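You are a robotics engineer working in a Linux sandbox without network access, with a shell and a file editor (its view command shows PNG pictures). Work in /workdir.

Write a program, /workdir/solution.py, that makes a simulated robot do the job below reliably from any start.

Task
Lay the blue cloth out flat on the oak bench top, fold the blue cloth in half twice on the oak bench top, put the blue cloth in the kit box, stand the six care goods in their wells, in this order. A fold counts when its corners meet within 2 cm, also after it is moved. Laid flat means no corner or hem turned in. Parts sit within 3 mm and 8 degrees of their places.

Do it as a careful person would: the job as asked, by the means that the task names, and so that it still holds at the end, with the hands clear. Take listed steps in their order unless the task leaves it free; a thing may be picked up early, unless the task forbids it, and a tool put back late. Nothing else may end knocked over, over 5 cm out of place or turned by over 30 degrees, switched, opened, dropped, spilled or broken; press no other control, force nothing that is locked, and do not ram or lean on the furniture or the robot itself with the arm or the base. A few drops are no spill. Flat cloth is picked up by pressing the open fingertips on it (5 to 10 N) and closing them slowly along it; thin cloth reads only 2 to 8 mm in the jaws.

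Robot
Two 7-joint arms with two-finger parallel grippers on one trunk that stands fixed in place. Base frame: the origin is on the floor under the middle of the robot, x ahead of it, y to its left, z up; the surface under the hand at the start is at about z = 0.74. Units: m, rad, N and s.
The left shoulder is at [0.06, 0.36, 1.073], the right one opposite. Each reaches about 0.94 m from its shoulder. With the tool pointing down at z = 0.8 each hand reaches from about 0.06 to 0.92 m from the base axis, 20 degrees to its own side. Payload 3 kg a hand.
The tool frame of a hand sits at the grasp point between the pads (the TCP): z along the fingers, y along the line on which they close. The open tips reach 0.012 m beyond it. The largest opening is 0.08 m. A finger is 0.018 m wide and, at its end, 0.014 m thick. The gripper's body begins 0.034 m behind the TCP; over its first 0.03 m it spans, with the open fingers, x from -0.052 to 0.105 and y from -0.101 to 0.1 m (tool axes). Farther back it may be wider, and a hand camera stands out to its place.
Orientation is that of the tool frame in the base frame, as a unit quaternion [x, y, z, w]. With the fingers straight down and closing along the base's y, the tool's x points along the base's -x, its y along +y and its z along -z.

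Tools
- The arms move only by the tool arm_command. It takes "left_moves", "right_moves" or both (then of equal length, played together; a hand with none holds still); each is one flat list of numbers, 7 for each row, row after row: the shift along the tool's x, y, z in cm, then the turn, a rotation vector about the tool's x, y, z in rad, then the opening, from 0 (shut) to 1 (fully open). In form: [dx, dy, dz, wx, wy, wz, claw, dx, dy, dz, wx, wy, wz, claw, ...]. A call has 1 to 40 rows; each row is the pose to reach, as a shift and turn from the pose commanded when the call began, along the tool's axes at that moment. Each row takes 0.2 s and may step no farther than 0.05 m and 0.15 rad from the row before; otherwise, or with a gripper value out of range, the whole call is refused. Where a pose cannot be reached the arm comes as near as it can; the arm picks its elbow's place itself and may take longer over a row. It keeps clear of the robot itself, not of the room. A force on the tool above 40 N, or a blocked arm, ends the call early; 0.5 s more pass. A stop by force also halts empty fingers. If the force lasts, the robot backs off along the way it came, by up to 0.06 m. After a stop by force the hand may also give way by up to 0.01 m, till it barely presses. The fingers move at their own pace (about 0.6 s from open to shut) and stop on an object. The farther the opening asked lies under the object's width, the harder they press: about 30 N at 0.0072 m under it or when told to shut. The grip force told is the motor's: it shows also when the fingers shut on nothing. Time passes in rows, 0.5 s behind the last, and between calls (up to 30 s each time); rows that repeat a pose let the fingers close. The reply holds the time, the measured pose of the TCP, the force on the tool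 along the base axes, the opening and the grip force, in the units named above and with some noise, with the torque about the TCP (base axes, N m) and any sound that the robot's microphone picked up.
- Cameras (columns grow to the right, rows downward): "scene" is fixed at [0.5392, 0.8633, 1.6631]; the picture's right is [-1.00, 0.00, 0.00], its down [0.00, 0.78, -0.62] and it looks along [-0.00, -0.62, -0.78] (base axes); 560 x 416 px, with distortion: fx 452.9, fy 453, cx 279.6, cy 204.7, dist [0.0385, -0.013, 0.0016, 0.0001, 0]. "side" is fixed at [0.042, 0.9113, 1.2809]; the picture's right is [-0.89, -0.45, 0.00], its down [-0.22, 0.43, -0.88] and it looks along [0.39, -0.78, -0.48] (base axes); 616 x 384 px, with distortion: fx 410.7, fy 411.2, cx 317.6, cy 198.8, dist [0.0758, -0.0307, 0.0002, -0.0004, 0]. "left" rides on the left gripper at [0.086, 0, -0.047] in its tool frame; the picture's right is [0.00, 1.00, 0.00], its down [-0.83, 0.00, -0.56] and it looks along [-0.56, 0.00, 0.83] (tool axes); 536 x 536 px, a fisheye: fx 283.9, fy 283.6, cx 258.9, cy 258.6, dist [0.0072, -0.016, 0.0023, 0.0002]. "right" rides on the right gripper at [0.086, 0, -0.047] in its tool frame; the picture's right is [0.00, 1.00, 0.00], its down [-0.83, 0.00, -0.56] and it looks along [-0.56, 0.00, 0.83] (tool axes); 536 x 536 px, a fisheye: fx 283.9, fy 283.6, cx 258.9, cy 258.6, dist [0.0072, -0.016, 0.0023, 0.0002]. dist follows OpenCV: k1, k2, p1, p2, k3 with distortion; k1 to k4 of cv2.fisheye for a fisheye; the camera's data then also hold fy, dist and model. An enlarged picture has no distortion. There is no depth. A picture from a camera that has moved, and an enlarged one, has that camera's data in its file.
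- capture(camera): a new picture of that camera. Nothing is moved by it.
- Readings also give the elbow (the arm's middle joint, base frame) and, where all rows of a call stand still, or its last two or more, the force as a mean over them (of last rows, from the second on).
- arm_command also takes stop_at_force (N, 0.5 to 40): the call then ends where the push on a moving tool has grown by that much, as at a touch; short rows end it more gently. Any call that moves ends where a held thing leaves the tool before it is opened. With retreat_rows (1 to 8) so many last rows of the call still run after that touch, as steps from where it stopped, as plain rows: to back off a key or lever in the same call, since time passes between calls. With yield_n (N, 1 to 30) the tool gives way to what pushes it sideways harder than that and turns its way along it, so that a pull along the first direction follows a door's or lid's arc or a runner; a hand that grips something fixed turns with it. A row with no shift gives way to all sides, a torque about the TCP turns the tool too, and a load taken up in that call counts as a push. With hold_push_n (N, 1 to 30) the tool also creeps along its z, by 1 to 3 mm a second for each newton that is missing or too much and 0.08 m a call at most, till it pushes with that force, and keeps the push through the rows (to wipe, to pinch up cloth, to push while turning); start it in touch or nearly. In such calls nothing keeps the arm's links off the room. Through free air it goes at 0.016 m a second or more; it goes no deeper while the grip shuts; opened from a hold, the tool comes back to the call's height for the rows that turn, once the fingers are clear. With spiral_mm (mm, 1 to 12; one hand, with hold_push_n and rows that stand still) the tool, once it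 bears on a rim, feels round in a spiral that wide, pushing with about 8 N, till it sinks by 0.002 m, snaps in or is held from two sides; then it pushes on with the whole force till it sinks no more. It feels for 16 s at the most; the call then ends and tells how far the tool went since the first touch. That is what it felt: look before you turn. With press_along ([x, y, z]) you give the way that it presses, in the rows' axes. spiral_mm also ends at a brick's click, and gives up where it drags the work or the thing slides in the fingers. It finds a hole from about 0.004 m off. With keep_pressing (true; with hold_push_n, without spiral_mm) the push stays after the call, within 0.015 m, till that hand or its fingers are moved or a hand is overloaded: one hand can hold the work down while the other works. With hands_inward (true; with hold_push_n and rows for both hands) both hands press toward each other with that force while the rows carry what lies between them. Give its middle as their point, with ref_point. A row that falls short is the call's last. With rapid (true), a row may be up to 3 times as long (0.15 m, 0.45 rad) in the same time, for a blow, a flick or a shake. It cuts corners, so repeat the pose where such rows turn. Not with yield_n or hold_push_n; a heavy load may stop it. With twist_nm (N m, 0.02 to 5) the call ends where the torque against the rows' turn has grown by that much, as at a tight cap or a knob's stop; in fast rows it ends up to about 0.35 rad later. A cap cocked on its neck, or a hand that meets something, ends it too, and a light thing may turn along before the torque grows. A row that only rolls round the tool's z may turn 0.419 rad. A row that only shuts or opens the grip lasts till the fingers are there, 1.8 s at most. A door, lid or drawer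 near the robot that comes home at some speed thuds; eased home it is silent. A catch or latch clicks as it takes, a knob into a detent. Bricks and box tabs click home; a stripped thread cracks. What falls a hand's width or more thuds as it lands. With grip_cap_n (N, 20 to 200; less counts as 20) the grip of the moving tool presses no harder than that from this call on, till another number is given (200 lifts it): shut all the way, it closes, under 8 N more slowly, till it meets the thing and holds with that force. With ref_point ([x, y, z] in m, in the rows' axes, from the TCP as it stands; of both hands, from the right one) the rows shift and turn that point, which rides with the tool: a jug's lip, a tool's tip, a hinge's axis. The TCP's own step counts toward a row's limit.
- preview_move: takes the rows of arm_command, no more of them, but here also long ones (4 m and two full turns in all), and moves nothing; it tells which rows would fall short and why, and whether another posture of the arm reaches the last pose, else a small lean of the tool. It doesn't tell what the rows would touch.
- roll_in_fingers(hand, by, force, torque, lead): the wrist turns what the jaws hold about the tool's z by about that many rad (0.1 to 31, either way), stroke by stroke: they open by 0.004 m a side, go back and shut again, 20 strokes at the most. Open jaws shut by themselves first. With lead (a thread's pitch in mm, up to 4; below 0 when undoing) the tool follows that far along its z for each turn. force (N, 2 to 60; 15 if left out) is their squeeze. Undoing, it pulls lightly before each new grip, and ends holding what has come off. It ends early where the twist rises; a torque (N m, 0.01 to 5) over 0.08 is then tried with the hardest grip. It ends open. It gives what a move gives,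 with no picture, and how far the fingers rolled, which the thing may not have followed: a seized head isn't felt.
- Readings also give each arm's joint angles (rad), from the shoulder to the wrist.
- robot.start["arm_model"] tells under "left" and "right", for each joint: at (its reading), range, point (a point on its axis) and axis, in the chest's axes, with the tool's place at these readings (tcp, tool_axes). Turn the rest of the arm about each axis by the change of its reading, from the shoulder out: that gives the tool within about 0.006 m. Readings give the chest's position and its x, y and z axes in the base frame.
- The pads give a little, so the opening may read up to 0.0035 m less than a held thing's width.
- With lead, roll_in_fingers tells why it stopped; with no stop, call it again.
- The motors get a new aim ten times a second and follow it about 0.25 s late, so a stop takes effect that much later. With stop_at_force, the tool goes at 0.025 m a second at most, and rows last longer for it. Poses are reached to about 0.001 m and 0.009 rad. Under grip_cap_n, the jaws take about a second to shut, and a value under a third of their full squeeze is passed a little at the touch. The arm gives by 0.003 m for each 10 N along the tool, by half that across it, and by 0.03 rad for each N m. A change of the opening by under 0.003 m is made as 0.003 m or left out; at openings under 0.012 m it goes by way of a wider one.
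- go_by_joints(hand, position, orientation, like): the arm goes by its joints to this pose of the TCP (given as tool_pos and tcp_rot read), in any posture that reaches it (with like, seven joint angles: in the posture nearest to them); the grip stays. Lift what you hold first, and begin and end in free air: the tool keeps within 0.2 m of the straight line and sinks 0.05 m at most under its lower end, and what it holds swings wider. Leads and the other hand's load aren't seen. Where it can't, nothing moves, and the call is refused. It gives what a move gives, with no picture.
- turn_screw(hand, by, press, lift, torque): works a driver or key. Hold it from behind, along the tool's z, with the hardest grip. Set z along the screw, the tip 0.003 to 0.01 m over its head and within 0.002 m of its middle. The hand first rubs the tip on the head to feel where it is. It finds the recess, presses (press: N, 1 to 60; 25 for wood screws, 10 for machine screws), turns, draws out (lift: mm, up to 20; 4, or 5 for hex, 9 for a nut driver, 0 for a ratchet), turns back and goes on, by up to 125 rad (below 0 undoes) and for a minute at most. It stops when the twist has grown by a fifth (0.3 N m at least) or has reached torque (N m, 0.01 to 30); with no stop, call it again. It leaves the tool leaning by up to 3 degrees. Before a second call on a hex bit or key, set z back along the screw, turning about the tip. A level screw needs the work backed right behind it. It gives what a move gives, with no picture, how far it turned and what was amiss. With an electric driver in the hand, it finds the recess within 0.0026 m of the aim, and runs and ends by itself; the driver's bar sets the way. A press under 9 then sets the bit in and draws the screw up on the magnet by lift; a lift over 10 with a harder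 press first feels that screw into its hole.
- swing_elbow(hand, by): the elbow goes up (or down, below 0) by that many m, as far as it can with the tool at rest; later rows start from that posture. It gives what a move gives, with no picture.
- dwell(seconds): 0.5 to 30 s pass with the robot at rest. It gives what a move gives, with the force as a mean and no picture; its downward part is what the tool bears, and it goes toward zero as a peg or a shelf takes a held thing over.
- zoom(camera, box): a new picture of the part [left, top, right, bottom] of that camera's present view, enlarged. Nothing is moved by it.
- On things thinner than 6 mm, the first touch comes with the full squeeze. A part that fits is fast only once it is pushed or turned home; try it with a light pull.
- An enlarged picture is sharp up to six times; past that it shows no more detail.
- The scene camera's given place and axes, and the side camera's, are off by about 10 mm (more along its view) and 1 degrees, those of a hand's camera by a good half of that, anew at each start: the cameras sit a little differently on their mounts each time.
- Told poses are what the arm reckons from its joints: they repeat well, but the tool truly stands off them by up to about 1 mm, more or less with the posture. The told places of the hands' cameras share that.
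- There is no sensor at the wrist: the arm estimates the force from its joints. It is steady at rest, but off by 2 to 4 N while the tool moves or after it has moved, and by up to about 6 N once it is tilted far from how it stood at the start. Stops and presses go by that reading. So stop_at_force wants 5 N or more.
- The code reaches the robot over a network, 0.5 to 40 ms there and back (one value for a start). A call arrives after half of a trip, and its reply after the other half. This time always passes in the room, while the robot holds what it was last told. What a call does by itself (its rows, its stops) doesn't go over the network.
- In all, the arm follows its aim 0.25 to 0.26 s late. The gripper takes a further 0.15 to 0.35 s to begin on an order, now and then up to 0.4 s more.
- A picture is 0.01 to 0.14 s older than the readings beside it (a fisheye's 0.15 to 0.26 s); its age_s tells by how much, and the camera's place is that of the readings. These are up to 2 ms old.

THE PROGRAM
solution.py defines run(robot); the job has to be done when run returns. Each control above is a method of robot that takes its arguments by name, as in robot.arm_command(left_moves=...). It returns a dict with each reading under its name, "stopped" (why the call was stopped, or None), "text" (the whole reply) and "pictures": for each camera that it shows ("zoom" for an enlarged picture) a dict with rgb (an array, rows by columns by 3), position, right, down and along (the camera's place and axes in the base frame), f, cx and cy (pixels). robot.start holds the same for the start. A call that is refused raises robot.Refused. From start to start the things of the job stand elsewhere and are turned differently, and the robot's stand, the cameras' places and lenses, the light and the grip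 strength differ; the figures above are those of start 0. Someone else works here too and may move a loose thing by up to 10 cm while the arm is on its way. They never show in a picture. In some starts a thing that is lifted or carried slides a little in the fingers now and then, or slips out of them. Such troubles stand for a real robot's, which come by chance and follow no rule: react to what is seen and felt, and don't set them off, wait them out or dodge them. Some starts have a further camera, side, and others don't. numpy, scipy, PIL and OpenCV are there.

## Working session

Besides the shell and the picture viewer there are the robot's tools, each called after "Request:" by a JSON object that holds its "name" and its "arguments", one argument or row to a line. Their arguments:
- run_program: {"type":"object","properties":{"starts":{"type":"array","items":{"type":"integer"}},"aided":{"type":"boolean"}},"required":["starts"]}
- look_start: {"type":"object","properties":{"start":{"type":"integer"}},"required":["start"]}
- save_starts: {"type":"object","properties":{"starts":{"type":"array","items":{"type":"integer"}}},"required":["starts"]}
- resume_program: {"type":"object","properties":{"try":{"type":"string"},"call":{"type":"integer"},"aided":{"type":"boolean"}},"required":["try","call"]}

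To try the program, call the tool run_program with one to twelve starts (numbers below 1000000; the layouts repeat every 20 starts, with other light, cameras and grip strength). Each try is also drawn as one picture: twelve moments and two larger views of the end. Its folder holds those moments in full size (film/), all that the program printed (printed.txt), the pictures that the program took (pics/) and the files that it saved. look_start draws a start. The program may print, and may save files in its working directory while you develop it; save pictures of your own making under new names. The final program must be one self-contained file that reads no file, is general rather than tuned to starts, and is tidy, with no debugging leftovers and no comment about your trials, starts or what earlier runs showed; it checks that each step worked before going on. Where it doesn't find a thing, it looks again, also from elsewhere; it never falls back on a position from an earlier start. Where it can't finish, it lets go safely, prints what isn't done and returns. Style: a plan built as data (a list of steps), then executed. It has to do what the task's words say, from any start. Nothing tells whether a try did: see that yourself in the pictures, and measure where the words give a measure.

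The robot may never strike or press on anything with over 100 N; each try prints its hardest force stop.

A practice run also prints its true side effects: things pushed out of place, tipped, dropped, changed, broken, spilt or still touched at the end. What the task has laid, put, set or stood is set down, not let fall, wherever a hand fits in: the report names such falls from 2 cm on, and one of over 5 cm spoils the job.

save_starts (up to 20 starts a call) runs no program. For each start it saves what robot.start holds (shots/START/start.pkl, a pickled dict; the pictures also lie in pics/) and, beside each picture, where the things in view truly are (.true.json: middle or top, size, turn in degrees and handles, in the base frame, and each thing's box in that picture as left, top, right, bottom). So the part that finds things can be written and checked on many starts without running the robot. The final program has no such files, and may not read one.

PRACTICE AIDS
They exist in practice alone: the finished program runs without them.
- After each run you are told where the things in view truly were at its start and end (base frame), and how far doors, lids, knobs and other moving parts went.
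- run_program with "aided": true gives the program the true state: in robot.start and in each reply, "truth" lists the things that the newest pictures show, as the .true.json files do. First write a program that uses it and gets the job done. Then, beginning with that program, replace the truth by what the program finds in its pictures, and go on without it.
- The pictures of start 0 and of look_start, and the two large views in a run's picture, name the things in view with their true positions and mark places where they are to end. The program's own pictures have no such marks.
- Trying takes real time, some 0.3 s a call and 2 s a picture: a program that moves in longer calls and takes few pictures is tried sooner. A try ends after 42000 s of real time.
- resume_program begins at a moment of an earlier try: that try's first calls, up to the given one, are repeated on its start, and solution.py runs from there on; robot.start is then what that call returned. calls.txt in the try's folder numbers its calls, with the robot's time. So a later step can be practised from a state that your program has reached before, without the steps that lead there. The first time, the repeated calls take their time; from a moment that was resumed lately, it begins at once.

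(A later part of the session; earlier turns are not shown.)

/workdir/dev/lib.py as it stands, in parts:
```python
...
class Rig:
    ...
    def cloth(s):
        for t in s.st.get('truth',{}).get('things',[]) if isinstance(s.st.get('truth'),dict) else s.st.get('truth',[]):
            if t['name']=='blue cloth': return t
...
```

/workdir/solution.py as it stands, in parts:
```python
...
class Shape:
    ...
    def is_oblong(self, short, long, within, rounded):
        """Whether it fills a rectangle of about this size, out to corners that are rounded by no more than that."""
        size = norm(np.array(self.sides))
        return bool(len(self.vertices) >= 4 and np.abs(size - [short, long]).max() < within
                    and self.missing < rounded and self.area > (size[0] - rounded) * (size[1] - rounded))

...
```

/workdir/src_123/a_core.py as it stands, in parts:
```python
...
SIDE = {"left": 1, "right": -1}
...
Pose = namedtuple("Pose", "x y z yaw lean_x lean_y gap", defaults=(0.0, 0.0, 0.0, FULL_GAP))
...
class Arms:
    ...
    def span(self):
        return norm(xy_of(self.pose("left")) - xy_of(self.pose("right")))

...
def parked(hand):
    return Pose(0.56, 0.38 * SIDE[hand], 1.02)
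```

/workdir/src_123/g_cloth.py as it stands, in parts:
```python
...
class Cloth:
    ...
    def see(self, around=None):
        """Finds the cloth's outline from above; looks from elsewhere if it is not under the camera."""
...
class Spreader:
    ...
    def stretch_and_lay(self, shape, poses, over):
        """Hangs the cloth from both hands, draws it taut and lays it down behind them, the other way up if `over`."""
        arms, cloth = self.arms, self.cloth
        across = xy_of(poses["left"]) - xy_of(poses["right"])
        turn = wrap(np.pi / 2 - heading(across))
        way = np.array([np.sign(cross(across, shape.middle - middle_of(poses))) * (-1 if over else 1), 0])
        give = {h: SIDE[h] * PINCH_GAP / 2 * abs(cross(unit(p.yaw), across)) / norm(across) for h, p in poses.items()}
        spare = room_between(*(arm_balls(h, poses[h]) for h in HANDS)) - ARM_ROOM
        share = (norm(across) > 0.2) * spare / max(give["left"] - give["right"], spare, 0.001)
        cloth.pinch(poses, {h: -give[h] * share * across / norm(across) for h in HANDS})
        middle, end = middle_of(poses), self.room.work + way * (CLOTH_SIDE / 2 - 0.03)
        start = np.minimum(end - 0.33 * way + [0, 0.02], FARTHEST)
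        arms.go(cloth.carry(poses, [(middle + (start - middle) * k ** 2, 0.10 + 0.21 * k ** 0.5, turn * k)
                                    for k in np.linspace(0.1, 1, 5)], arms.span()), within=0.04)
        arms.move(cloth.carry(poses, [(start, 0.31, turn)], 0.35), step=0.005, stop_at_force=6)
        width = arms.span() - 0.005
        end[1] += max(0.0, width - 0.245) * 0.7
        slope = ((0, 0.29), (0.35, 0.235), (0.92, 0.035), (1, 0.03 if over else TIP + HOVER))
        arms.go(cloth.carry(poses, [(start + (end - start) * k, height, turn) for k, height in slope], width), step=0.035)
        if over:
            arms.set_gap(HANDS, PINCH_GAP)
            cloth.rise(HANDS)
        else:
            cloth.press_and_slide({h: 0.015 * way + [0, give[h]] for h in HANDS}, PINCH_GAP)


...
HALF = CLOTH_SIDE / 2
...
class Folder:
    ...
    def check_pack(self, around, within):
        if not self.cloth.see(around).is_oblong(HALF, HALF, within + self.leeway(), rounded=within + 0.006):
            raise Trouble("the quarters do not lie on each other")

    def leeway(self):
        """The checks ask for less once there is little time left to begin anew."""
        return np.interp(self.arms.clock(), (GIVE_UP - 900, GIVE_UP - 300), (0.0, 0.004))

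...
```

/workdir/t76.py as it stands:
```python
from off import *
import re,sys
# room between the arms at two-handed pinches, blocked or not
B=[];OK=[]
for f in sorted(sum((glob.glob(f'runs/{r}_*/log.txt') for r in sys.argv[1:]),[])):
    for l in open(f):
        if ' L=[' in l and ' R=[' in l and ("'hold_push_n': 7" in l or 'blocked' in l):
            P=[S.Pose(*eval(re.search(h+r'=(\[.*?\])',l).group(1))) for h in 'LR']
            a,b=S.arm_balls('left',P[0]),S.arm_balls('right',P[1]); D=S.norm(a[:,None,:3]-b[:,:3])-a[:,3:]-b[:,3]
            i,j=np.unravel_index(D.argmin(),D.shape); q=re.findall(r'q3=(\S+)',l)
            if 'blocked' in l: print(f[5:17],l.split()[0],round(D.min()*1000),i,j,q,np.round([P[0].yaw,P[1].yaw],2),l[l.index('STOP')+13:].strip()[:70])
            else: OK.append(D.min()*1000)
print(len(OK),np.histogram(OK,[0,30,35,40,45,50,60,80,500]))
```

```bash
cd /workdir && grep -n -m1 -A60 "STEP get the pink" runs/123_start177/log.txt | cut -c1-210
```

```text
29:STEP get the pink polish jar out of the cloth's way call 25
30-#26  n=6  real=44 clk=34.4 R=[0.5722, -0.2139, 1.0332, 0.0041, -0.3987, -0.0069] F=[-1.6, -0.3, -0.3] o=0.08 g=0.1 e=-0.3231 q3=-0.002
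31-#27 snap13 right see_get-pink-way ([[0.441, 0.451, 0.766], [0.514, 0.42, 0.742], [0.547, 0.33, 0.755], [0.595, 0.526, 0.741]], 0.27, 0.791)
32-#28  n=12  real=48 clk=37.7 R=[0.4288, 0.0989, 0.8998, 0.9827, 0.0008, 0.0027] F=[-0.3, -1.9, -1.2] o=0.0539 g=0.0 e=-0.234 q3=0.288
33-#29 snap14 right see_get-pink-way ([[0.441, 0.451, 0.766], [0.514, 0.42, 0.742], [0.547, 0.33, 0.755], [0.595, 0.526, 0.741]], 0.27, 0.791)
34-#30  n=3  real=50 clk=38.9 R=[0.4793, 0.1689, 0.8794, 0.972, 0.0028, -0.0053] F=[-2.2, 0.4, 0.7] o=0.0539 g=0.1 e=-0.187 q3=0.255
35-#31 snap15 right see_get-pink-way ([[0.441, 0.451, 0.766], [0.514, 0.42, 0.742], [0.547, 0.33, 0.755], [0.595, 0.526, 0.741]], 0.27, 0.791)
36-found pink polish jar stands fit 0.97 err [ 0.8 -0.5  0. ] tilt 0 0 yaw 82.0 0
37-pick pink polish jar [0.4298 0.0975 0.775  0.9764 0.     0.    ] (0.038, 0.035, 0, None)
38-#32  n=7  real=53 clk=41.0 R=[0.4305, 0.0979, 0.808, 0.981, -0.0001, 0.0045] F=[0.6, 0.4, 1.5] o=0.0539 g=0.0 e=-0.2041 q3=0.237
39-#33 snap16 right see_get-pink-way ([[0.441, 0.451, 0.766], [0.514, 0.42, 0.742], [0.547, 0.33, 0.755], [0.595, 0.526, 0.741]], 0.27, 0.791)
40-found pink polish jar stands fit 0.61 err [  5.9 -19.5   0. ] tilt 0 0 yaw 83.0 0
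41-FAILED could not get the pink polish jar out of the cloth's way: the pink polish jar was not where it had been seen
42-#34  n=4  real=55 clk=42.5 R=[0.4303, 0.098, 0.9003, 0.981, 0.0026, 0.0036] F=[-1.3, 0.9, -0.3] o=0.0539 g=0.2 e=-0.2351 q3=0.298
43-STEP get the pink polish jar out of the cloth's way call 34
44-#35  n=12  real=58 clk=45.4 R=[0.5727, -0.2164, 1.0327, -0.002, -0.4007, 0.0004] F=[0.7, -0.4, -0.2] o=0.08 g=0.2 e=-0.3261 q3=0.033
45-#36 snap17 right see_get-pink-way ([[0.441, 0.451, 0.766], [0.514, 0.42, 0.742], [0.547, 0.33, 0.755], [0.595, 0.526, 0.741]], 0.27, 0.791)
46-#37  n=12  real=62 clk=48.7 R=[0.4078, 0.1775, 0.9009, 1.0839, -0.0027, 0.0007] F=[-1.2, -0.4, -1.4] o=0.0539 g=0.1 e=-0.1991 q3=0.34
47-#38 snap18 right see_get-pink-way ([[0.441, 0.451, 0.766], [0.514, 0.42, 0.742], [0.547, 0.33, 0.755], [0.595, 0.526, 0.741]], 0.27, 0.791)
48-#39  n=3  real=63 clk=49.9 R=[0.4515, 0.252, 0.8795, 1.0795, 0.001, -0.0017] F=[0.1, -0.8, -1.5] o=0.0539 g=0.2 e=-0.1459 q3=0.302
49-#40 snap19 right see_get-pink-way ([[0.441, 0.451, 0.766], [0.514, 0.42, 0.742], [0.547, 0.33, 0.755], [0.595, 0.526, 0.741]], 0.27, 0.791)
50-found pink polish jar stands fit 0.95 err [ 1.  -1.1  0. ] tilt 0 0 yaw 83.0 0
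51-pick pink polish jar [0.409  0.1749 0.775  1.0781 0.     0.    ] (0.038, 0.035, 0, None)
52-#41  n=7  real=65 clk=50.8 R=[0.4516, 0.2524, 0.8952, 1.0795, 0.001, -0.0017] F=[0.3, 0.5, -2.3] o=0.0539 g=0.1 e=-0.1502 q3=0.307
53-TEXT right hand out of reach, approached as far as the arm can: row 1 (row 1: the arm would meet the other arm; short by 0.005 m and 0.0 rad)
54-FAILED could not get the pink polish jar out of the cloth's way: the right hand fell short
55-#42  n=1  real=66 clk=51.5 R=[0.4516, 0.2525, 0.8951, 1.0795, 0.001, -0.0017] F=[0.2, 0.6, -2.1] o=0.0539 g=0.1 e=-0.1491 q3=0.307
56-TEXT right hand out of reach, approached as far as the arm can: row 1 (row 1: the arm would meet the other arm; short by 0.005 m and 0.0 rad)
57-STEP get the pink polish jar out of the cloth's way call 42
58-#43  n=14  real=67 clk=52.3 R=[0.4516, 0.2525, 0.8951, 1.0795, 0.001, -0.0017] F=[0.2, 0.7, -2.0] o=0.0539 g=0.0 e=-0.1491 q3=0.307
59-TEXT right hand out of reach, approached as far as the arm can: row 1 (row 1: the arm would meet the other arm; short by 0.005 m and 0.0 rad)
60-FAILED could not get the pink polish jar out of the cloth's way: the right hand fell short
61-#44  n=1  real=68 clk=53.5 R=[0.4516, 0.2525, 0.8952, 1.0795, 0.001, -0.0017] F=[0.2, 0.7, -2.1] o=0.08 g=0.0 e=-0.1491 q3=0.307
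62-TEXT right hand out of reach, approached as far as the arm can: row 1 (row 1: the arm would meet the other arm; short by 0.005 m and 0.0 rad)
63-STEP get the pink polish jar out of the cloth's way call 44
64-#45  n=14  real=68 clk=54.3 R=[0.4516, 0.2525, 0.8951, 1.0795, 0.001, -0.0017] F=[0.3, 0.6, -2.1] o=0.08 g=0.1 e=-0.1491 q3=0.307
65-TEXT right hand out of reach, approached as far as the arm can: row 1 (row 1: the arm would meet the other arm; short by 0.005 m and 0.0 rad)
66-FAILED could not get the pink polish jar out of the cloth's way: the right hand fell short
67-#46  n=1  real=69 clk=55.0 R=[0.4516, 0.2525, 0.8951, 1.0795, 0.001, -0.0017] F=[0.3, 0.6, -2.0] o=0.08 g=0.1 e=-0.1491 q3=0.307
68-TEXT right hand out of reach, approached as far as the arm can: row 1 (row 1: the arm would meet the other arm; short by 0.005 m and 0.0 rad)
69-STEP get the pink polish jar out of the cloth's way call 46
70-#47  n=14  real=70 clk=55.7 R=[0.4516, 0.2525, 0.8951, 1.0795, 0.001, -0.0017] F=[0.3, 0.6, -2.2] o=0.08 g=0.1 e=-0.1491 q3=0.307
71-TEXT right hand out of reach, approached as far as the arm can: row 1 (row 1: the arm would meet the other arm; short by 0.005 m and 0.0 rad)
72-FAILED could not get the pink polish jar out of the cloth's way: the right hand fell short
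73-#48  n=1  real=70 clk=56.5 R=[0.4516, 0.2525, 0.8951, 1.0795, 0.001, -0.0017] F=[0.3, 0.7, -2.0] o=0.08 g=0.0 e=-0.1491 q3=0.307
74-TEXT right hand out of reach, approached as far as the arm can: row 1 (row 1: the arm would meet the other arm; short by 0.005 m and 0.0 rad)
75-STEP get the green silk reel out of the cloth's way call 48
76-STEP get the purple pearl vial out of the cloth's way call 48
77-STEP get the yellow wax stick out of the cloth's way call 48
78-STEP get the red dusting brush out of the cloth's way call 48
79-STEP get the teal wash bottle out of the cloth's way call 48
80-STEP lay the cloth out flat call 48
81-#49  n=16  real=71 clk=57.2 L=[0.5608, 0.38, 1.0205, -0.004, 0.0, 0.004] F=[0.3, -0.4, -0.5] o=0.08 g=0.1 e=0.356 q3=0.243 R=[0.4516, 0.2525, 0.8951, 1.0795, 0.001, -0.0017] F=[0.3, 0.7, -2.1] o=0.08 g=0.1 e
82-TEXT right hand out of reach, approached as far as the arm can: row 1 (row 1: the arm would meet the other arm; short by 0.005 m and 0.0 rad)
83-TROUBLE while spreading the cloth: the right hand fell short
84-#50  n=1  real=72 clk=58.0 L=[0.5731, 0.416, 1.0205, -0.004, 0.0, 0.002] F=[0.3, -0.2, 0.0] o=0.08 g=0.0 e=0.3661 q3=0.206
85-#51  n=2  real=73 clk=58.9 R=[0.4387, 0.2166, 0.9249, 1.0795, 0.0027, -0.0007] F=[-0.3, -0.8, -0.6] o=0.08 g=0.1 e=-0.1789 q3=0.328
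86-#52  n=1  real=73 clk=59.6 L=[0.587, 0.4507, 1.0204, -0.004, 0.0, 0.002] F=[-0.1, 0.3, 0.2] o=0.08 g=0.0 e=0.376 q3=0.173
87-#53  n=2  real=74 clk=60.6 R=[0.4253, 0.1825, 0.9549, 1.0795, 0.0027, -0.0007] F=[-0.8, 1.2, 0.6] o=0.08 g=0.0 e=-0.2079 q3=0.351
88-#54  n=16  real=77 clk=64.5 L=[0.5805, 0.2397, 1.0413, -1.5722, 0.0003, 0.4478] F=[-1.3, -0.4, -0.7] o=0.08 g=0.0 e=0.3322 q3=0.424 R=[0.5796, -0.2731, 0.9601, 1.568, -0.0042, -0.0014] F=[0.5, 0.6, -1.1] o=0
89-#55 snap20 left see_lay-cloth-flat ([[0.441, 0.451, 0.766], [0.514, 0.42, 0.742], [0.547, 0.33, 0.755], [0.595, 0.526, 0.741]], 0.27, 0.791)
```

```bash
cd /workdir && cat src/f_goods.py
```

```text
# ---------------------------------------------------------------- handling the goods

HOVER_Z = 0.88
OVER_GOODS_Z = 0.822
GENTLY = 0.025                  # m a row, with a good in the fingers
PITCHES = (0, -0.1, -0.2, -0.32, -0.45, -0.56, 0.15, 0.3, 0.45, 0.56)
YAWS = np.arange(-2.5, 2.51, 0.2)       # from the middle of the wrist's range

# span: of the good between the fingers; height: of the TCP over the floor; across: from the yaw to a lying good's axis
Hold = namedtuple("Hold", "good span height pitch across", defaults=(None,))


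def standing_holds(good):
    """On the body, yet high enough for the fingertips to clear the box."""
    return [Hold(good, good.width, max(0.035, good.height - 0.030) + 0.007 * abs(pitch), pitch) for pitch in PITCHES]


def lying_holds(good):
    """By the sides, or by the ends."""
    return [Hold(good, good.height if quarter % 2 else good.width, max(good.width / 2, 0.0145) + 0.004 * abs(pitch),
                 pitch, quarter * np.pi / 2)
            for quarter, pitch in product(range(4), (0, -0.2, 0.2, -0.4, 0.35, -0.55, 0.45, -0.7))]


def raising_holds(good):
    """A slanting hold on a lying good, and the same hold once the good stands: the hand leans as far as it can."""
    height = min(good.width / 2 + 0.009, 0.025)
    lying = np.arctan2(0.034, 0.052) + np.arcsin((height - 0.0015) / np.hypot(0.034, 0.052))
    upright = np.pi / 2 - lying - 0.05
    from_foot = max(0.105 * np.sin(upright) - 0.034 * np.cos(upright) + 0.003, 0.035)
    return Hold(good, good.width, height, -lying, 0.0), Hold(good, good.width, from_foot, upright)


def pose_for(hold, xy, floor, yaw):
    yaw = wrap(yaw, middle_yaw("right", xy))
    return pitched(xy, floor + hold.height, yaw, hold.pitch, min(hold.span + 0.016, FULL_GAP))


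def comes_down_to(pose):
    return in_reach("right", pose) and in_reach("right", pose._replace(z=CLEAR_Z))


class Goods:
    """Picks the care goods up with the right hand and sets them down again."""

    def __init__(self, arms, room):
        self.arms, self.room = arms, room
        self.hold = None            # how the last good was gripped
        self.missed = []            # the poses in which a grip has failed since then

    def misses_like(self, pose):
        return sum(norm(np.subtract(pose, other)[:6] * [12, 12, 0, 0.5, 1, 1]) < 0.17 for other in self.missed)

    def best_pose(self, options, xy, floor, axis=UP):
        """Of these holds and yaws for a good at xy, the roomiest and plainest: its pose, the hold and the room."""
        middle, posts = middle_yaw("right", xy), self.room.posts(but=options[0][0].good)
        posts = posts[(norm(posts[:, :2] - xy) < 0.16) & (np.abs(posts[:, 3] - floor) > 0.001)]
        rated = []
        for hold, yaw in options:
            pose = pose_for(hold, xy, floor, yaw)
            if comes_down_to(pose):
                free = clearance(pose, posts, self.arms.walls)
                cost = (0.012 * abs(hold.pitch) + 0.001 * abs(pose.yaw - middle + 0.6) + 0.2 * hold.span
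                        + 0.004 * self.misses_like(pose) + 0.015 * np.abs(turned(axis[:2], -yaw)).min())
                rated.append((min(free, 0.012) - cost - (free < 0.001), pose, hold, free))
        if not rated:
            raise Trouble(f"no pose reaches the {options[0][0].good.name}")
        return max(rated, key=lambda option: option[0])[1:]

    def any_yaw(self, holds, xy, floor):
        return self.best_pose(list(product(holds, middle_yaw("right", xy) + YAWS)), xy, floor)

    def sight_pose(self, pose):
        """A hovering pose, as the given one is turned, with the camera as nearly over it as can be."""
        hover = pose._replace(z=HOVER_Z)
        ahead = 0.13 * np.tan(max(pitch_of(pose) - 0.1, 0.0))
        offset = rotation_of(hover).apply(CAMERA_ON_TOOL)[:2] + ahead * unit(pose.yaw)
        for share in (1.0, 0.7, 0.4):
            moved = shifted(hover, -share * offset)
            if in_reach("right", moved) and clearance(moved, self.room.bystanders, self.arms.walls) > 0.015:
                return moved
        return hover

    def find(self, good):
        """Looks at the good from close by, aslant and from above, and tells how it stands or lies."""
        arms, room = self.arms, self.room
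        for _ in range(3):
            room.overview(good)
            pose, *_ = self.any_yaw(standing_holds(good), room.goods[good], max(room.floors_at(room.goods[good])))
            arms.reach(pose._replace(z=CLEAR_Z), rest=1)
            aslant = arms.look("right")
            unseen = room.look_for_goods([aslant], [good])
            xy = room.goods[good]
            if not unseen and norm(xy - xy_of(pose)) < 0.03:
                arms.go({"right": [self.sight_pose(shifted(pose, xy - xy_of(pose)))]}, rest=1)
                placement = locate([aslant, arms.look("right")], good, xy, room.floors_at(xy), room.by_box(xy))
                if placement.fit > 0.3:
                    room.goods[good] = middle_of_good(good, placement)[:2]
                    return placement
            self.missed.append(pose)
        raise Trouble(f"the {good.name} was not where it had been seen")

    def hover_over(self, good, placement, pose):
        """Brings the open fingers just over the good; returns the pose, moved to where the good is seen from there."""
        arms = self.arms
        ends = placement.foot[2] + np.array([0, good.height]) * placement.axis[2]
        over = pose._replace(z=ends.max() + good.width / 2 * norm(placement.axis[:2]) + TIP + 0.014)
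        if abs(pose.yaw - arms.pose("right").yaw) > 0.6:
            arms.reach(over, rest=1)
        else:
            arms.go({"right": arms.route("right", over)[1:]}, rest=1)
        seen = fit_level([Silhouette(arms.look("right"), good, middle_of_good(good, placement))], placement)
        along, across = turned((seen.foot - placement.foot)[:2], -pose.yaw)
        sure = 1.0 if stands(placement) else 0.5
        if seen.fit < 0.6 * sure * placement.fit or np.hypot(along * sure, across) > 0.01:
            raise Trouble(f"the {good.name} was not where it had been seen")
        return shifted(pose, turned((0.7 * along * sure ** 2, 0.7 * across), pose.yaw))

    def grip(self, placement, pose, hold):
        arms = self.arms
        self.missed.append(pose)
        pose = self.hover_over(hold.good, placement, pose)
        if stands(placement):
            arms.go({"right": [pose]}, step=0.012, rest=1)
        elif self.lower(pose, arms.pose("right").z) > max(0.006, 0.4 * hold.good.width):
            raise Trouble(f"the fingers do not fit round the {hold.good.name}")
        else:
            arms.move({"right": [pose._replace(z=max(pose.z, arms.pose("right").z + 0.002))]})
        arms.set_gap(["right"], 0.0)
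        self.hold = hold
        self.check_hold()
        self.missed = []
        self.lift_away()

    def lift_away(self):
        """Lifts the held good over the others and takes it in from the bench's edge."""
        over = self.arms.pose("right")._replace(z=OVER_GOODS_Z + max(self.hold.height, 0.035))
        inside = over._replace(x=max(over.x, self.room.edges[0] + 0.13), z=CLEAR_Z)
        self.arms.go({"right": [over, inside if in_reach("right", inside) else over._replace(z=CLEAR_Z)]}, step=GENTLY)
        self.check_hold()

    def pick(self, good, placement):
        """Picks the good up as it stands or lies; one that leans, by its sides and nearer its upper end."""
        middle, slope = middle_of_good(good, placement), placement.axis[2]
        if stands(placement):
            pose, hold, free = self.any_yaw(standing_holds(good), middle[:2], placement.foot[2])
        else:
            point = middle + 0.3 * good.height * slope * placement.axis
            holds = [hold for hold in lying_holds(good) if abs(slope) < 0.2 or hold.span == good.width]
            options = [(hold, heading(placement.axis) - hold.across + askew) for hold in holds
                       for askew in ((0, -0.2, 0.2, -0.4, 0.4) if hold.span == good.width else (0,))]
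            pose, hold, free = self.best_pose(options, point[:2], self.room.floor_under(good, point), placement.axis)
        if free < (0.001 if stands(placement) else -0.004):
            raise Trouble(f"there is no room round the {good.name}")
        self.grip(placement, pose, hold)

    def is_holding(self):
        arms = self.arms
        return self.hold and arms.asked_gap["right"] == 0 and -0.007 < arms.gap("right") - self.hold.span < 0.004

    def check_hold(self):
        if not self.is_holding():
            raise Trouble(f"the {self.hold.good.name} is not in the fingers")

    def lower(self, pose, from_z):
        """Lowers the hand towards the pose until something touches; returns how high above the pose that was."""
        arms = self.arms
        arms.go({"right": [pose._replace(z=from_z)]}, step=GENTLY, rest=1)
        arms.go({"right": [pose._replace(z=from_z)]})
        arms.move({"right": [pose._replace(z=pose.z - 0.001)]}, step=0.0025, rest=1, stop_at_force=6)
        return arms.pose("right").z - pose.z

    def release(self):
        arms, hold = self.arms, self.hold
        pose = arms.pose("right")._replace(gap=min(hold.span + 0.016, FULL_GAP))
        if self.room.clearance(pose, but=hold.good) < 0.003:
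            pose = pose._replace(gap=hold.span + 0.009)
        arms.set_gap(["right"], pose.gap)
        arms.go({"right": [pose._replace(z=pose.z + 0.04)]}, step=0.015)
        arms.go({"right": [pose._replace(z=CLEAR_Z)]})
        self.room.goods[hold.good] = xy_of(pose)

    def set_down(self, pose):
        """Carries the held good there, lowers it onto the bench and lets go."""
        pose = pose._replace(z=pose.z - 0.002, gap=0.0)
        self.arms.reach(pose._replace(z=CLEAR_Z), step=GENTLY)
        self.check_hold()
        if self.lower(pose, pose.z + 0.04) > 0.008:
            self.lower(pose, self.arms.pose("right").z + 0.002)
        self.check_hold()
        self.release()

    def set_aside(self):
        """Sets the held good down beside the box, out of the cloth's way."""
        room = self.room
        spots = np.array(list(product(np.arange(room.edges[0] + 0.05, room.edges[1] - 0.12, 0.01),
                                      np.arange(room.edges[2] + 0.13, room.bay[1] + 0.02, 0.01))))
        xy = self.freest(spots[(norm(spots - room.bay) > 0.15) & (np.abs(norm(spots - SHOULDER["right"][:2]) - 0.55) < 0.19)])
        self.set_down(self.any_yaw([self.hold], xy, BENCH_Z)[0])

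    def freest(self, spots):
        """Of these spots, one with room round it."""
        room = self.room
        if not len(spots):
            raise Trouble("there is no free spot in reach")
        posts = room.posts(but=self.hold.good)
        free = (norm(spots[:, None] - posts[:, :2]) - posts[:, 2] + 0.04 * (posts[:, 3] <= BOX_TOP_Z)).min(1)
        return spots[np.argmax(np.minimum(free, 0.10) + 0.3 * np.minimum(spots[:, 0] - room.edges[0], 0.10)
                               + 0.1 * np.minimum(norm(spots - room.bay), 0.22)
                               - 0.02 * norm(spots - room.wells[self.hold.good]))]

    def set_in_the_open(self, yaws):
        """Sets the held good down left of the box, far out, where the hand can lean most; yaws are from the way out."""
        room, shoulder = self.room, SHOULDER["right"][:2]
        for radius in (0.76, 0.72, 0.68, 0.62, 0.55):
            spots = [xy for xy in shoulder + radius * unit(np.arange(0.3, 0.95, 0.05)).T
                     if room.edges[0] + 0.1 < xy[0] < room.edges[1] - 0.15 and xy[1] > room.bay[1]
                     and room.beyond_box(xy) > 0.12]
            if spots:
                xy = self.freest(np.array(spots))
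                options = [(self.hold, yaw) for yaw in heading(xy - shoulder) + np.array(yaws)
                           if comes_down_to(pose_for(self.hold, xy, BENCH_Z, yaw))]
                if options:
                    return self.set_down(self.best_pose(options[:2], xy, BENCH_Z)[0])
        raise Trouble("there is no free spot in reach")

    def raise_up(self, good, placement):
        """Stands a fallen good up; if it does not lie right for that, only lays it down so that it does."""
        lying, upright = raising_holds(good)
        xy = (placement.foot + upright.height * placement.axis)[:2]
        pose = pose_for(lying, xy, BENCH_Z, heading(placement.axis))
        outward = unit(heading(xy - SHOULDER["right"][:2]))
        if (not self.room.by_box(xy) and placement.axis[:2] @ outward < -0.5 and comes_down_to(pose)
                and self.room.clearance(pose, but=good) > 0.001 and self.misses_like(pose) < 2):
            self.grip(placement, pose, lying)
            self.hold = upright
            self.set_in_the_open((0, -0.4, 0.4))
        else:
            self.pick(good, placement)
            self.set_in_the_open([np.pi + turn - self.hold.across for turn in (-0.5, -0.65, -0.15)])

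    def aim_at_well(self, good):
        """Looks at the well and at the good in the fingers; returns the pose that seats the good."""
        arms, room = self.arms, self.room
        for attempt in range(4):
            pose = self.any_yaw([self.hold], room.wells[good], WELL_FLOOR_Z)[0]._replace(gap=0.0)
            arms.reach(self.sight_pose(pose)._replace(z=CLEAR_Z + 0.08 * (attempt % 2)), step=GENTLY, rest=1)
            self.check_hold()
            view, foot = arms.look("right"), arms.pose("right")[:3] - self.hold.height * UP
            moved, held = room.follow_box(view), fit_slide(view, good, foot)
            if held.fit < 0.55:
                raise Trouble(f"the {good.name} has shifted in the fingers")
            if moved is not None and moved < 0.01 and attempt % 2 == 0:
                return shifted(pose, room.wells[good] - xy_of(pose), max(foot[2] - held.foot[2] - 0.003, 0.0))
        raise Trouble(f"the well of the {good.name} is not to be seen")

    def seat(self, good):
        """Stands the held good in its well, feeling for it if the foot meets the rim."""
        arms = self.arms
        pose = self.aim_at_well(good)
        if self.room.clearance(pose._replace(gap=good.width + 0.009), but=good) < 0.0005:
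            raise Trouble(f"there is no room round the well of the {good.name}")
        arms.go({"right": [pose._replace(z=CLEAR_Z)]}, step=GENTLY)
        bottom = pose.z - 0.001
        self.lower(pose._replace(z=bottom), bottom + INSERT_Z - WELL_FLOOR_Z + 0.026)
        for attempt in range(5):
            self.check_hold()
            here = arms.pose("right")
            if here.z - bottom < 0.009:
                self.release()
                self.room.seated.add(good)
                return
            if here.z - bottom < 0.024 and attempt % 2 == 0:
                down = rotation_of(here).inv().apply(-UP)
                arms.move({"right": [here]}, rest=1, hold_push_n=10, spiral_mm=4, press_along=[float(v) for v in down])
            else:
                self.lower(here._replace(z=bottom), here.z + 0.002)
        raise Trouble(f"the {good.name} did not go into its well")

    def clear_away(self, good):
        """Sets the good aside if it is in the cloth's way."""
        room = self.room
        if good not in room.goods or self.hold and self.hold.good == good:
            room.overview(good)
        if room.in_cloths_way(room.goods[good]):
            self.pick(good, self.find(good))
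            self.set_aside()

    def stand_in_well(self, good):
        room = self.room
        for _ in range(5):
            if good in room.seated:
                return
            placement = self.find(good)
            if not stands(placement):
                self.raise_up(good, placement)
            elif norm(room.goods[good] - room.wells[good]) < 0.007 and placement.foot[2] < INSERT_Z - 0.008:
                room.seated.add(good)
            else:
                self.pick(good, placement)
                return self.seat(good)
        raise Trouble(f"the {good.name} does not stay upright")

    def check_all(self):
        """Looks into the box once more, from two sides: no well may be empty and no good elsewhere."""
        room = self.room
        middle = room.wells_middle()
        views = [room.look_down(middle + [shift, 0], 0.0, 0.28) for shift in (0.03, -0.11)]
        empty = [find_wells(view, middle - 0.12, middle + 0.12)[:, :2] for view in views]
        for good, well in room.wells.items():
            xy = find_good(views, good, room.edges)
            if all((norm(wells - well) < 0.006).any() for wells in empty) or xy is not None and norm(xy - well) > 0.04:
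                room.seated.discard(good)
        if len(room.seated) < len(GOODS):
            raise Trouble("not every good stands in its well")

    def let_go(self):
        """Rises, and sets what the fingers hold down on the bench: beside the box, else wherever the hand is."""
        arms = self.arms
        if arms.asked_gap["right"] == 0 and arms.pose("right").z < 0.81 and self.missed:
            arms.set_gap(["right"], self.missed[-1].gap)
        arms.move({"right": [arms.pose("right")._replace(z=max(arms.pose("right").z, CLEAR_Z))]}, step=GENTLY)
        for put_down in (self.set_aside, self.set_down_here):
            if self.hold and arms.asked_gap["right"] == 0 and arms.gap("right") > 0.005:
                with suppress(Trouble):
                    put_down()

    def set_down_here(self):
        self.lower(self.arms.pose("right")._replace(z=BENCH_Z + self.hold.height), CLEAR_Z)
        self.release()
```

```bash
cd /workdir && grep -h -B3 -E "fell short|cannot both" runs/123_start165/log.txt runs/123_start168/log.txt | cut -c1-330; grep -h -B3 "left hand fell short" runs/123_start177/log.txt | cut -c1-330; python3 t76.py 123; cat src/b_bench.py src/c_find.py
```

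```text
hold {'left': 0.0022, 'right': 0.0029}
#77  n=19  real=392 clk=151.0 L=[0.7664, 0.3201, 1.034, -1.1248, 0.1922, -0.4024] F=[1.6, 0.4, -1.2] o=0.0022 g=22.1 e=0.38 q3=0.164 R=[0.6961, 0.1156, 1.0296, 3.2786, -0.1099, 0.1954] F=[-1.4, -0.5, 1.2] o=0.0029 g=1.9 e=-0.193 q3=0.515
TEXT right hand out of reach, approached as far as the arm can: row 15 (row 15: the arm is stretched; short by 0.022 m and 0.105 rad)
TROUBLE while spreading the cloth: the left hand fell short
--
hold {'left': 0.0022, 'right': 0.0029}
#413  n=18  real=2631 clk=858.1 L=[0.7577, 0.3077, 1.0313, -1.0385, 0.1538, -0.2566] F=[-1.4, -1.2, -1.3] o=0.0022 g=22.3 e=0.364 q3=0.099 R=[0.6879, 0.0891, 1.0276, 3.3469, -0.1707, 0.1133] F=[-1.8, 1.0, 0.0] o=0.0029 g=22.0 e=-0.1949 q3=0.429
TEXT right hand out of reach, approached as far as the arm can: row 14 (row 14: the arm is stretched; short by 0.006 m and 0.017 rad)
TROUBLE while spreading the cloth: the left hand fell short
--
#80 snap23 left see_lay-cloth-flat ([[0.411, 0.267, 0.741], [0.478, -0.003, 0.746], [0.651, 0.039, 0.744], [0.684, 0.306, 0.741]], 0.83, 0.757)
SHAPE 1 area 0.831 frame [275 279] miss 37 tips [2, -3, 1, 11] | open 0.83 top 0.757 [278 178 269 275 331 371] [[-145, 115, -2], [-78, -155, 3], [95, -113, 1], [128, 154, -2]]
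BRUSH [-3, 11] D=377 []
TROUBLE while spreading the cloth: the hands cannot both reach the cloth
--
#333 snap66 left see_lay-cloth-flat ([[0.732, 0.283, 0.746], [0.448, 0.277, 0.744], [0.453, 0.004, 0.741], [0.669, 0.062, 0.74]], 0.87, 0.762)
SHAPE 19 area 0.88 frame [279 285] miss 54 [270 246 242 283] [341 393] tips [1, 8, 0, -4] | open 0.87 top 0.762 [284 273 223 229 394 308] [[156, 126, 3], [-128, 120, 1], [-122, -153, -2], [94, -95, -3]]
SMOOTH [8, -4] D=397 []
TROUBLE while spreading the cloth: the hands cannot both reach the cloth
hold {'left': 0.0019, 'right': 0.0034}
#258  n=18  real=1483 clk=524.8 L=[0.759, 0.3202, 1.0309, -1.0719, 0.0748, -0.1329] F=[0.5, -1.5, -0.5] o=0.0019 g=34.3 e=0.359 q3=0.051 R=[0.7015, 0.0965, 1.0277, 3.3429, -0.1068, 0.1604] F=[-0.4, 0.3, -2.0] o=0.0019 g=33.8 e=-0.1999 q3=0.257
TEXT right hand out of reach, approached as far as the arm can: row 14 (row 14: the arm is stretched; short by 0.005 m and 0.017 rad)
TROUBLE while spreading the cloth: the left hand fell short
--
hold {'left': 0.0022, 'right': 0.0019}
#323  n=18  real=2109 clk=690.4 L=[0.7512, 0.3153, 1.0303, -0.9979, 0.1581, -0.2554] F=[0.3, -2.0, -0.4] o=0.0022 g=13.6 e=0.3689 q3=0.127 R=[0.6868, 0.107, 1.0284, 3.1456, -0.1869, 0.2022] F=[-1.2, 0.0, -1.6] o=0.0019 g=33.7 e=-0.1971 q3=0.546
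TEXT right hand out of reach, approached as far as the arm can: row 14 (row 14: the arm is stretched; short by 0.005 m and 0.017 rad)
TROUBLE while spreading the cloth: the left hand fell short
240 (array([ 1, 63, 68, 33, 17, 13, 18, 27]), array([  0,  30,  35,  40,  45,  50,  60,  80, 500]))

# ---------------------------------------------------------------- the bench, and the cameras' mounts

OUTWARD = np.array([[-1.0, 0.0], [1.0, 0.0], [0.0, -1.0], [0.0, 1.0]])     # near, far, right, left edge


def rough_edges(views):
    """How far the oak top extends along each outward direction."""
    extents = []
    for view in views:
        rows, columns = np.nonzero(largest_blob(warmth(view.colour) > 0.16))
        if len(rows) > 2000:
            places = view.places(np.c_[columns, rows], BENCH_Z)
            places = places[norm(places - view.origin[:2]) < 0.7]
            extents.append(np.percentile(places @ OUTWARD.T, 99.9, axis=0))
    if len(extents) < 4:
        raise Trouble("the bench top is not in view")
    return np.sort(extents, axis=0)[-2]


def edge_pixels(view, edges, k):
    """Pixels that lie on one edge of the bench top."""
    out, along = OUTWARD[k], OUTWARD[3 if k < 2 else 1]
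    low, high = (-edges[2], edges[3]) if k < 2 else (-edges[0], edges[1])
    across = edges[k] + np.arange(-0.04, 0.04, 0.0005)
    points = np.arange(low + 0.02, high - 0.02, 0.005)[:, None, None] * along + across[:, None] * out
    strip = view.sample(view.colour, at_height(points, BENCH_Z))
    drop = -cv2.Sobel(cv2.GaussianBlur(strip[..., 0] - strip[..., 2], (0, 0), 2), -1, 1, 0)
    at = 20 + np.argmax(drop[:, 20:-20], axis=1)
    line = np.arange(len(at))
    pixels = view.pixels(at_height(points[line, at], BENCH_Z))
    near = norm(points[line, at] - view.origin[:2]) < 2.2 * (view.origin[2] - BENCH_Z)
    good = ((warmth(strip[line, at - 16]) > 0.18) & (warmth(strip[line, at + 16]) < 0.12)
            & (norm(pixels - view.centre) < 0.53 * len(view.colour)) & near
            & (pixels.min(1) > 8) & (pixels.max(1) < len(view.colour) - 8)
            & (view.origin[:2] @ out < edges[k] - 0.02))
    return pixels[good]


def calibrate(views):
    """The error of each hand camera's mount, and the bench's edges, from views at several yaws."""
    edges = rough_edges([v for hand in HANDS for v in views[hand]])
    seen = [(view, k, edge_pixels(view, edges, k)) for hand in HANDS for view in views[hand] for k in range(4)]

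    def misses(x):
        for hand, mount in zip(HANDS, x[:12].reshape(2, 6)):
            for view in views[hand]:
                view.remount(mount)
        outward = OUTWARD @ np.array([unit(x[16]), unit(x[16] + np.pi / 2)])
        off = [x[:12] / 0.01]
        for view, k, pixels in seen:
            normal = at_height(outward[k] * (view.origin[2] - BENCH_Z), x[12 + k] - view.origin[:2] @ outward[k])
            off.append(view.rays(pixels) @ normal * view.focal[0] / norm(normal))
        return np.concatenate(off)

    x = start = np.r_[np.zeros(12), edges, 0.0]
    for tolerance in (6.0, 1.5, 0.5):
        x = least_squares(misses, x, bounds=(start - 0.05, start + 0.05), loss="cauchy", f_scale=tolerance,
                          x_scale=0.01).x
    if np.median(np.abs(misses(x))) > 1.0:
        raise Trouble("the bench's edges do not agree between the views")
    return dict(zip(HANDS, x[:12].reshape(2, 6))), x[12:16] * [-1, 1, -1, 1]


# ---------------------------------------------------------------- finding the wells and the goods

INSERT_Z = 0.7635
WELL_FLOOR_Z = 0.744
WELL_PLAY = 0.0015              # a well is this much wider than its good

# colours: ranges of hue (degrees) and saturation; band and cap: profiles (height, radius) of the part that has
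# those colours and of what is above it; mark: a height near the top, and how hue, saturation and value count
# towards telling that end from the other
Good = namedtuple("Good", "name width height colours band cap mark")
PALE, DEEP, DARK = (0, -1, 0), (0, 1, 0), (0, 0, -1)
GOODS = [
    Good("pink polish jar", 0.038, 0.042, ((325, 370, 0.22, 0.62),),
         ((0.002, 0.019), (0.0425, 0.019)), (), (0.036, DEEP)),
    Good("green silk reel", 0.025, 0.046, ((95, 147, 0.28, 1),),
         ((0.004, 0.0116), (0.045, 0.0116)), ((0.045, 0.013), (0.046, 0.013)), (0.046, PALE)),
    Good("purple pearl vial", 0.016, 0.050, ((262, 325, 0.25, 1), (245, 262, 0.33, 1)),
         ((0.001, 0.0072), (0.044, 0.0072)), ((0.044, 0.0083), (0.050, 0.0083)), (0.047, PALE)),
    Good("yellow wax stick", 0.020, 0.056, ((38, 58, 0.64, 1), (47, 66, 0.5, 1)),
         ((0.002, 0.0093), (0.048, 0.0093)), ((0.048, 0.0105), (0.056, 0.0105)), (0.053, PALE)),
    Good("red dusting brush", 0.014, 0.057, ((-6, 20, 0.58, 1), (-20, -6, 0.64, 1)),
         ((0.002, 0.0057), (0.038, 0.0057)), ((0.038, 0.007), (0.057, 0.007)), (0.051, DARK)),
    Good("teal wash bottle", 0.031, 0.070, ((149, 200, 0.28, 1),),
         ((0.003, 0.0147), (0.049, 0.0147), (0.058, 0.0095)), ((0.058, 0.0095), (0.070, 0.0095)), (0.065, PALE)),
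]
UP = np.array([0.0, 0.0, 1.0])
# foot: middle of a good's foot; axis: from there towards its top; fit: how well that agrees with the pictures
Placement = namedtuple("Placement", "foot axis fit", defaults=(UP, 0.0))


def find_wells(view, low, high, grain=0.0004):
    """The empty wells in a part of the bench, narrowest first, as rows of x, y and width."""
    plan = view.plan(low, high, INSERT_Z, grain)
    grey = plan.mean(-1)
    size = int(0.044 / grain) | 1
    rim = cv2.blur(cv2.morphologyEx(grey, cv2.MORPH_CLOSE, np.ones((size, size))), (15, 15))
    dark = (grey < 0.8 * rim).astype(np.uint8)
    _, labels, stats, centres = cv2.connectedComponentsWithStats(dark)
    wells = []
    for (_, _, w, h, area), centre in zip(stats[1:], centres[1:]):
        width = 2 * grain * np.sqrt(area / np.pi)
        if 0.011 < width < 0.048 and 0.62 < area / max(w, h) ** 2 < 0.86:
            xy = low + grain * centre[::-1]
            xy, width, cream = fit_well(view, xy, width)
            if cream:
                wells.append([*xy, width])
    return np.array(sorted(wells, key=lambda well: well[2])).reshape(-1, 3)


def fit_well(view, xy, width):
    """Fits a circle to where a well's dark meets the cream insert."""
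    spokes = unit(np.linspace(0, 2 * np.pi, 48, endpoint=False)).T
    radii = width / 2 + np.arange(-0.003, 0.004, 0.0001)
    fan = view.sample(view.colour, at_height(xy + spokes[:, None] * radii[:, None], INSERT_Z))
    rise = cv2.Sobel(cv2.blur(fan.mean(-1), (7, 1)), -1, 1, 0)
    rim = xy + spokes * radii[np.argmax(rise, axis=1), None]
    fit = least_squares(lambda c: norm(rim - c[:2]) - c[2], [*xy, width / 2], loss="cauchy", f_scale=0.0003).x
    around = fan[:, -1]
    cream = (np.abs(warmth(around) - 0.095) < 0.105) & (around[:, 1] > 0.865 * around[:, 0]) & (around[:, 1] > 70)
    round_ = np.median(np.abs(norm(rim - fit[:2]) - fit[2])) < 0.0008
    return fit[:2], 2 * fit[2], round_ and cream.mean() > 0.75


def refine_mount(views, sightings, mount):
    """Improves a camera's mount until the six wells fall on the same places in all its views."""
    pixels = [view.pixels(at_height(wells[:, :2], INSERT_Z)) for view, wells in zip(views, sightings)]

    def places(trial):
        for view in views:
            view.remount(trial)
        return np.array([view.places(uv, INSERT_Z) for view, uv in zip(views, pixels)])

    def misses(trial):
        found = places(trial)
        height = np.mean([view.origin[2] for view in views]) - INSERT_Z
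        return np.r_[(found - found.mean(0)).ravel() / (0.001 * height), (trial - mount) / 0.003]

    better = least_squares(misses, mount, loss="soft_l1", x_scale=0.003).x
    return better, places(better).mean(0)


def hue_mask(view, good):
    hue, saturation, value = np.moveaxis(view.hsv, -1, 0)
    mask = (value > 25) & np.any([((hue - low) % 360 < high - low) & (saturation > least) & (saturation <= most)
                                  for low, high, least, most in good.colours], axis=0)
    return cv2.morphologyEx(mask.astype(np.uint8), cv2.MORPH_CLOSE, np.ones((3, 3)))


def sightings_of(view, good):
    """Patches of a good's hue and about its size: the pixel at the middle of each, and how well it fits."""
    _, _, stats, centres = cv2.connectedComponentsWithStats(hue_mask(view, good))
    found, side = [], 2 * good.band[0][1] * good.band[-1][0]
    for area, pixel in zip(stats[1:, cv2.CC_STAT_AREA], centres[1:]):
        ray = view.rays(pixel)
        if area >= 10 and ray[2] < -0.3:
            shown = area * ((BENCH_Z + 0.02 - view.origin[2]) / ray[2] / view.focal[0]) ** 2
            if 0.2 * side * max(norm(ray[:2]), 0.3) < shown < 2.0 * side:
                found.append((pixel, min(shown / side, 1.0)))
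    return found


def find_good(views, good, edges):
    """Where most views see this good on the right hand's part of the bench, or None."""
    votes = np.array([[*view.places(pixel, BENCH_Z + good.band[-1][0] / 2), fit]
                      for view in views for pixel, fit in sightings_of(view, good)]).reshape(-1, 3)
    votes = votes[(votes[:, :2] > edges[[0, 2]]).all(1) & (votes[:, :2] < edges[[1, 3]]).all(1)]
    votes = votes[norm(votes[:, :2] - SHOULDER["right"][:2]) < 0.9]
    if not len(votes):
        return None
    weights = votes[:, 2] * (norm(votes[:, None, :2] - votes[:, :2]) < 0.02)
    return np.average(votes[:, :2], axis=0, weights=weights[np.argmax(weights.sum(1))])


class Silhouette:
    """The patch of a good's hue near a place in one view, to compare with the good as it would look there."""

    RING = unit(np.linspace(0, 2 * np.pi, 20, endpoint=False)).T

    def __init__(self, view, good, near):
        self.view, self.good = view, good
        half = int(0.075 * view.focal[0] / max(norm(near - view.origin), 0.12))
        self.corner = np.int32(view.pixels(near)) - half
        onto = np.c_[np.eye(2), -self.corner]
        self.mask = cv2.warpAffine(hue_mask(view, good) * 255, onto, (2 * half, 2 * half))

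    def draw(self, canvas, profile, foot, axis, shade):
        across = np.linalg.svd(axis[None])[2][1:]
        points = np.vstack([foot + height * axis + radius * self.RING @ across for height, radius in profile])
        hull = cv2.convexHull(np.int32((self.view.pixels(points) - self.corner) * 16))
        cv2.fillConvexPoly(canvas, hull, shade, cv2.LINE_AA, 4)

    def overlap(self, foot, axis):
        """How many pixels the patch and the drawn good share, and how many they cover together."""
        good, canvas = self.good, np.zeros_like(self.mask)
        sunk = INSERT_Z - WELL_FLOOR_Z if foot[2] == WELL_FLOOR_Z else 0.0
        self.draw(canvas, [(max(height, sunk), radius) for height, radius in good.band], foot, axis, 255)
        if good.cap and (self.view.origin - foot) @ axis > good.cap[0][0]:
            self.draw(canvas, good.cap, foot, axis, 0)
        return np.array([cv2.sumElems(join(canvas, self.mask))[0] for join in (cv2.min, cv2.max)]) / 255


def agreement(silhouettes, foot, axis):
    shared, covered = sum(silhouette.overlap(foot, axis) for silhouette in silhouettes)
    return shared / max(covered, 1.0)


def fit_placement(silhouettes, placed, start, steps):
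    """The placement that agrees best with the silhouettes; placed(x) gives a foot and an axis."""
    simplex = np.vstack([start, start + np.diag(steps)])
    best = minimize(lambda x: -agreement(silhouettes, *placed(x)), start, method="Nelder-Mead",
                    options=dict(initial_simplex=simplex, xatol=0.05 * max(steps), fatol=0.001, maxfev=250))
    return Placement(*placed(best.x), -best.fun)


def stands(placement):
    return placement.axis[2] > 0.9


def middle_of_good(good, placement):
    return placement.foot + good.height / 2 * placement.axis


def fit_level(silhouettes, guess):
    """The placement, shifted on its floor."""
    return fit_placement(silhouettes, lambda x: (at_height(x, guess.foot[2]), guess.axis), guess.foot[:2], [0.005] * 2)


def fit_lying(silhouettes, middle, *angles):
    """From a guess at the middle of the band, at the heading of the axis and, if it may lean, at its slope."""
    half = silhouettes[0].good.band[-1][0] / 2

    def placed(x):
        way, slope = np.r_[x[3:] / half, 0.0][:2]
        axis = at_height(unit(way) * np.cos(slope), np.sin(slope))
        return x[:3] - half * axis, axis

    start = np.r_[middle, np.multiply(angles, half)]
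    return fit_placement(silhouettes, placed, start, [0.005] * len(start))


def best_of(placements):
    return max(placements, key=lambda placement: placement.fit)


def top_end_first(view, good, lying):
    """The placement of a lying good, turned end for end if its mark shows at the other end."""
    other = Placement(lying.foot + (good.band[0][0] + good.band[-1][0]) * lying.axis, -lying.axis, lying.fit)
    height, weights = good.mark
    patch = 0.001 * np.array(list(product(range(-2, 3), range(-2, 3), [0])))

    def marked(placement):
        return np.median(view.sample(view.hsv, (placement.foot + height * placement.axis + patch)[None]) @ weights)

    return max(lying, other, key=marked)


def locate(views, good, xy, floors, may_lean):
    """How a good stands on one of these floors near xy, or else how it lies or leans; the last view is from above."""
    middle = at_height(xy, np.mean(floors) + good.width / 2)
    silhouettes = [Silhouette(view, good, middle) for view in views]
    standing = best_of(fit_level(silhouettes, Placement(at_height(xy, z))) for z in floors)
    if standing.fit > 0.85:
        return standing
    ways = np.arange(6) * np.pi / 3
    lying = best_of(fit_lying(silhouettes, middle, way) for way in ways)
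    if may_lean:
        leaning = best_of(fit_lying(silhouettes, middle + 0.01 * UP, way, 0.6) for way in ways)
        if leaning.fit > max(lying.fit, standing.fit) + 0.08:
            lying = leaning
    if standing.fit > lying.fit - 0.05:
        return standing
    return lying if stands(lying) else top_end_first(views[-1], good, lying)


def fit_slide(view, good, foot):
    """Where a held good is whose foot ought to be there, if it can only have slid along its axis."""
    silhouettes = [Silhouette(view, good, foot + good.height / 2 * UP)]
    tried = [foot + slide * UP for slide in np.arange(-0.03, 0.008, 0.001)]
    return best_of(Placement(f, UP, agreement(silhouettes, f, UP)) for f in tried)
```

```bash
cd /workdir && python3 - <<'EOF'
p='/workdir/src/g_cloth.py'; s=open(p).read()
s=s.replace("arms.span()), within=0.04)","arms.span()), within=0.07)")
s=s.replace('''        if not self.cloth.see(around).is_oblong(HALF, HALF, within + self.leeway(), rounded=within + 0.006):
''','''        side = HALF + 0.004         # the upper plies stand out until the box's rim has pushed them back
        if not self.cloth.see(around).is_oblong(side, side, within + self.leeway(), rounded=within + 0.008):
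''')
open(p,'w').write(s)
p='/workdir/src/a_core.py'; s=open(p).read()
s=s.replace('''    return Pose(0.56, 0.38 * SIDE[hand], 1.02)''','''    return Pose(0.56, 0.56 if hand == "left" else -0.38, 1.02)''')
open(p,'w').write(s)
EOF
cat src/[a-y]*.py > solution.py; python3 lint.py; python3 -c "import ast;ast.parse(open('/workdir/solution.py').read())"; grep -n "open(\|pickle\|truth" solution.py; grep -n "parked" solution.py; rm -rf src_124; cp -r src src_124
```

```text
attr? room min
attr? goods get
767:    def lies_open(self):
774:        return self.lies_open() and self.share > 0.86 and self.spans(1).min() > 0.17
791:        return [tip for tip in self.tips() if tip.short > BLUNT] if self.lies_open() else []
1252:    def set_in_the_open(self, yaws):
1277:            self.set_in_the_open((0, -0.4, 0.4))
1280:            self.set_in_the_open([np.pi + turn - self.hold.across for turn in (-0.5, -0.65, -0.15)])
1625:        if not shape.lies_open() or norm(shape.middle - self.room.work) > 0.085:
407:        if norm(np.subtract(self.pose("left"), parked("left"))[:4]) > 0.05:
408:            self.travel({"left": parked("left")}, within=0.06)
424:def parked(hand):
2020:        arms.travel({hand: parked(hand) for hand in HANDS})
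```

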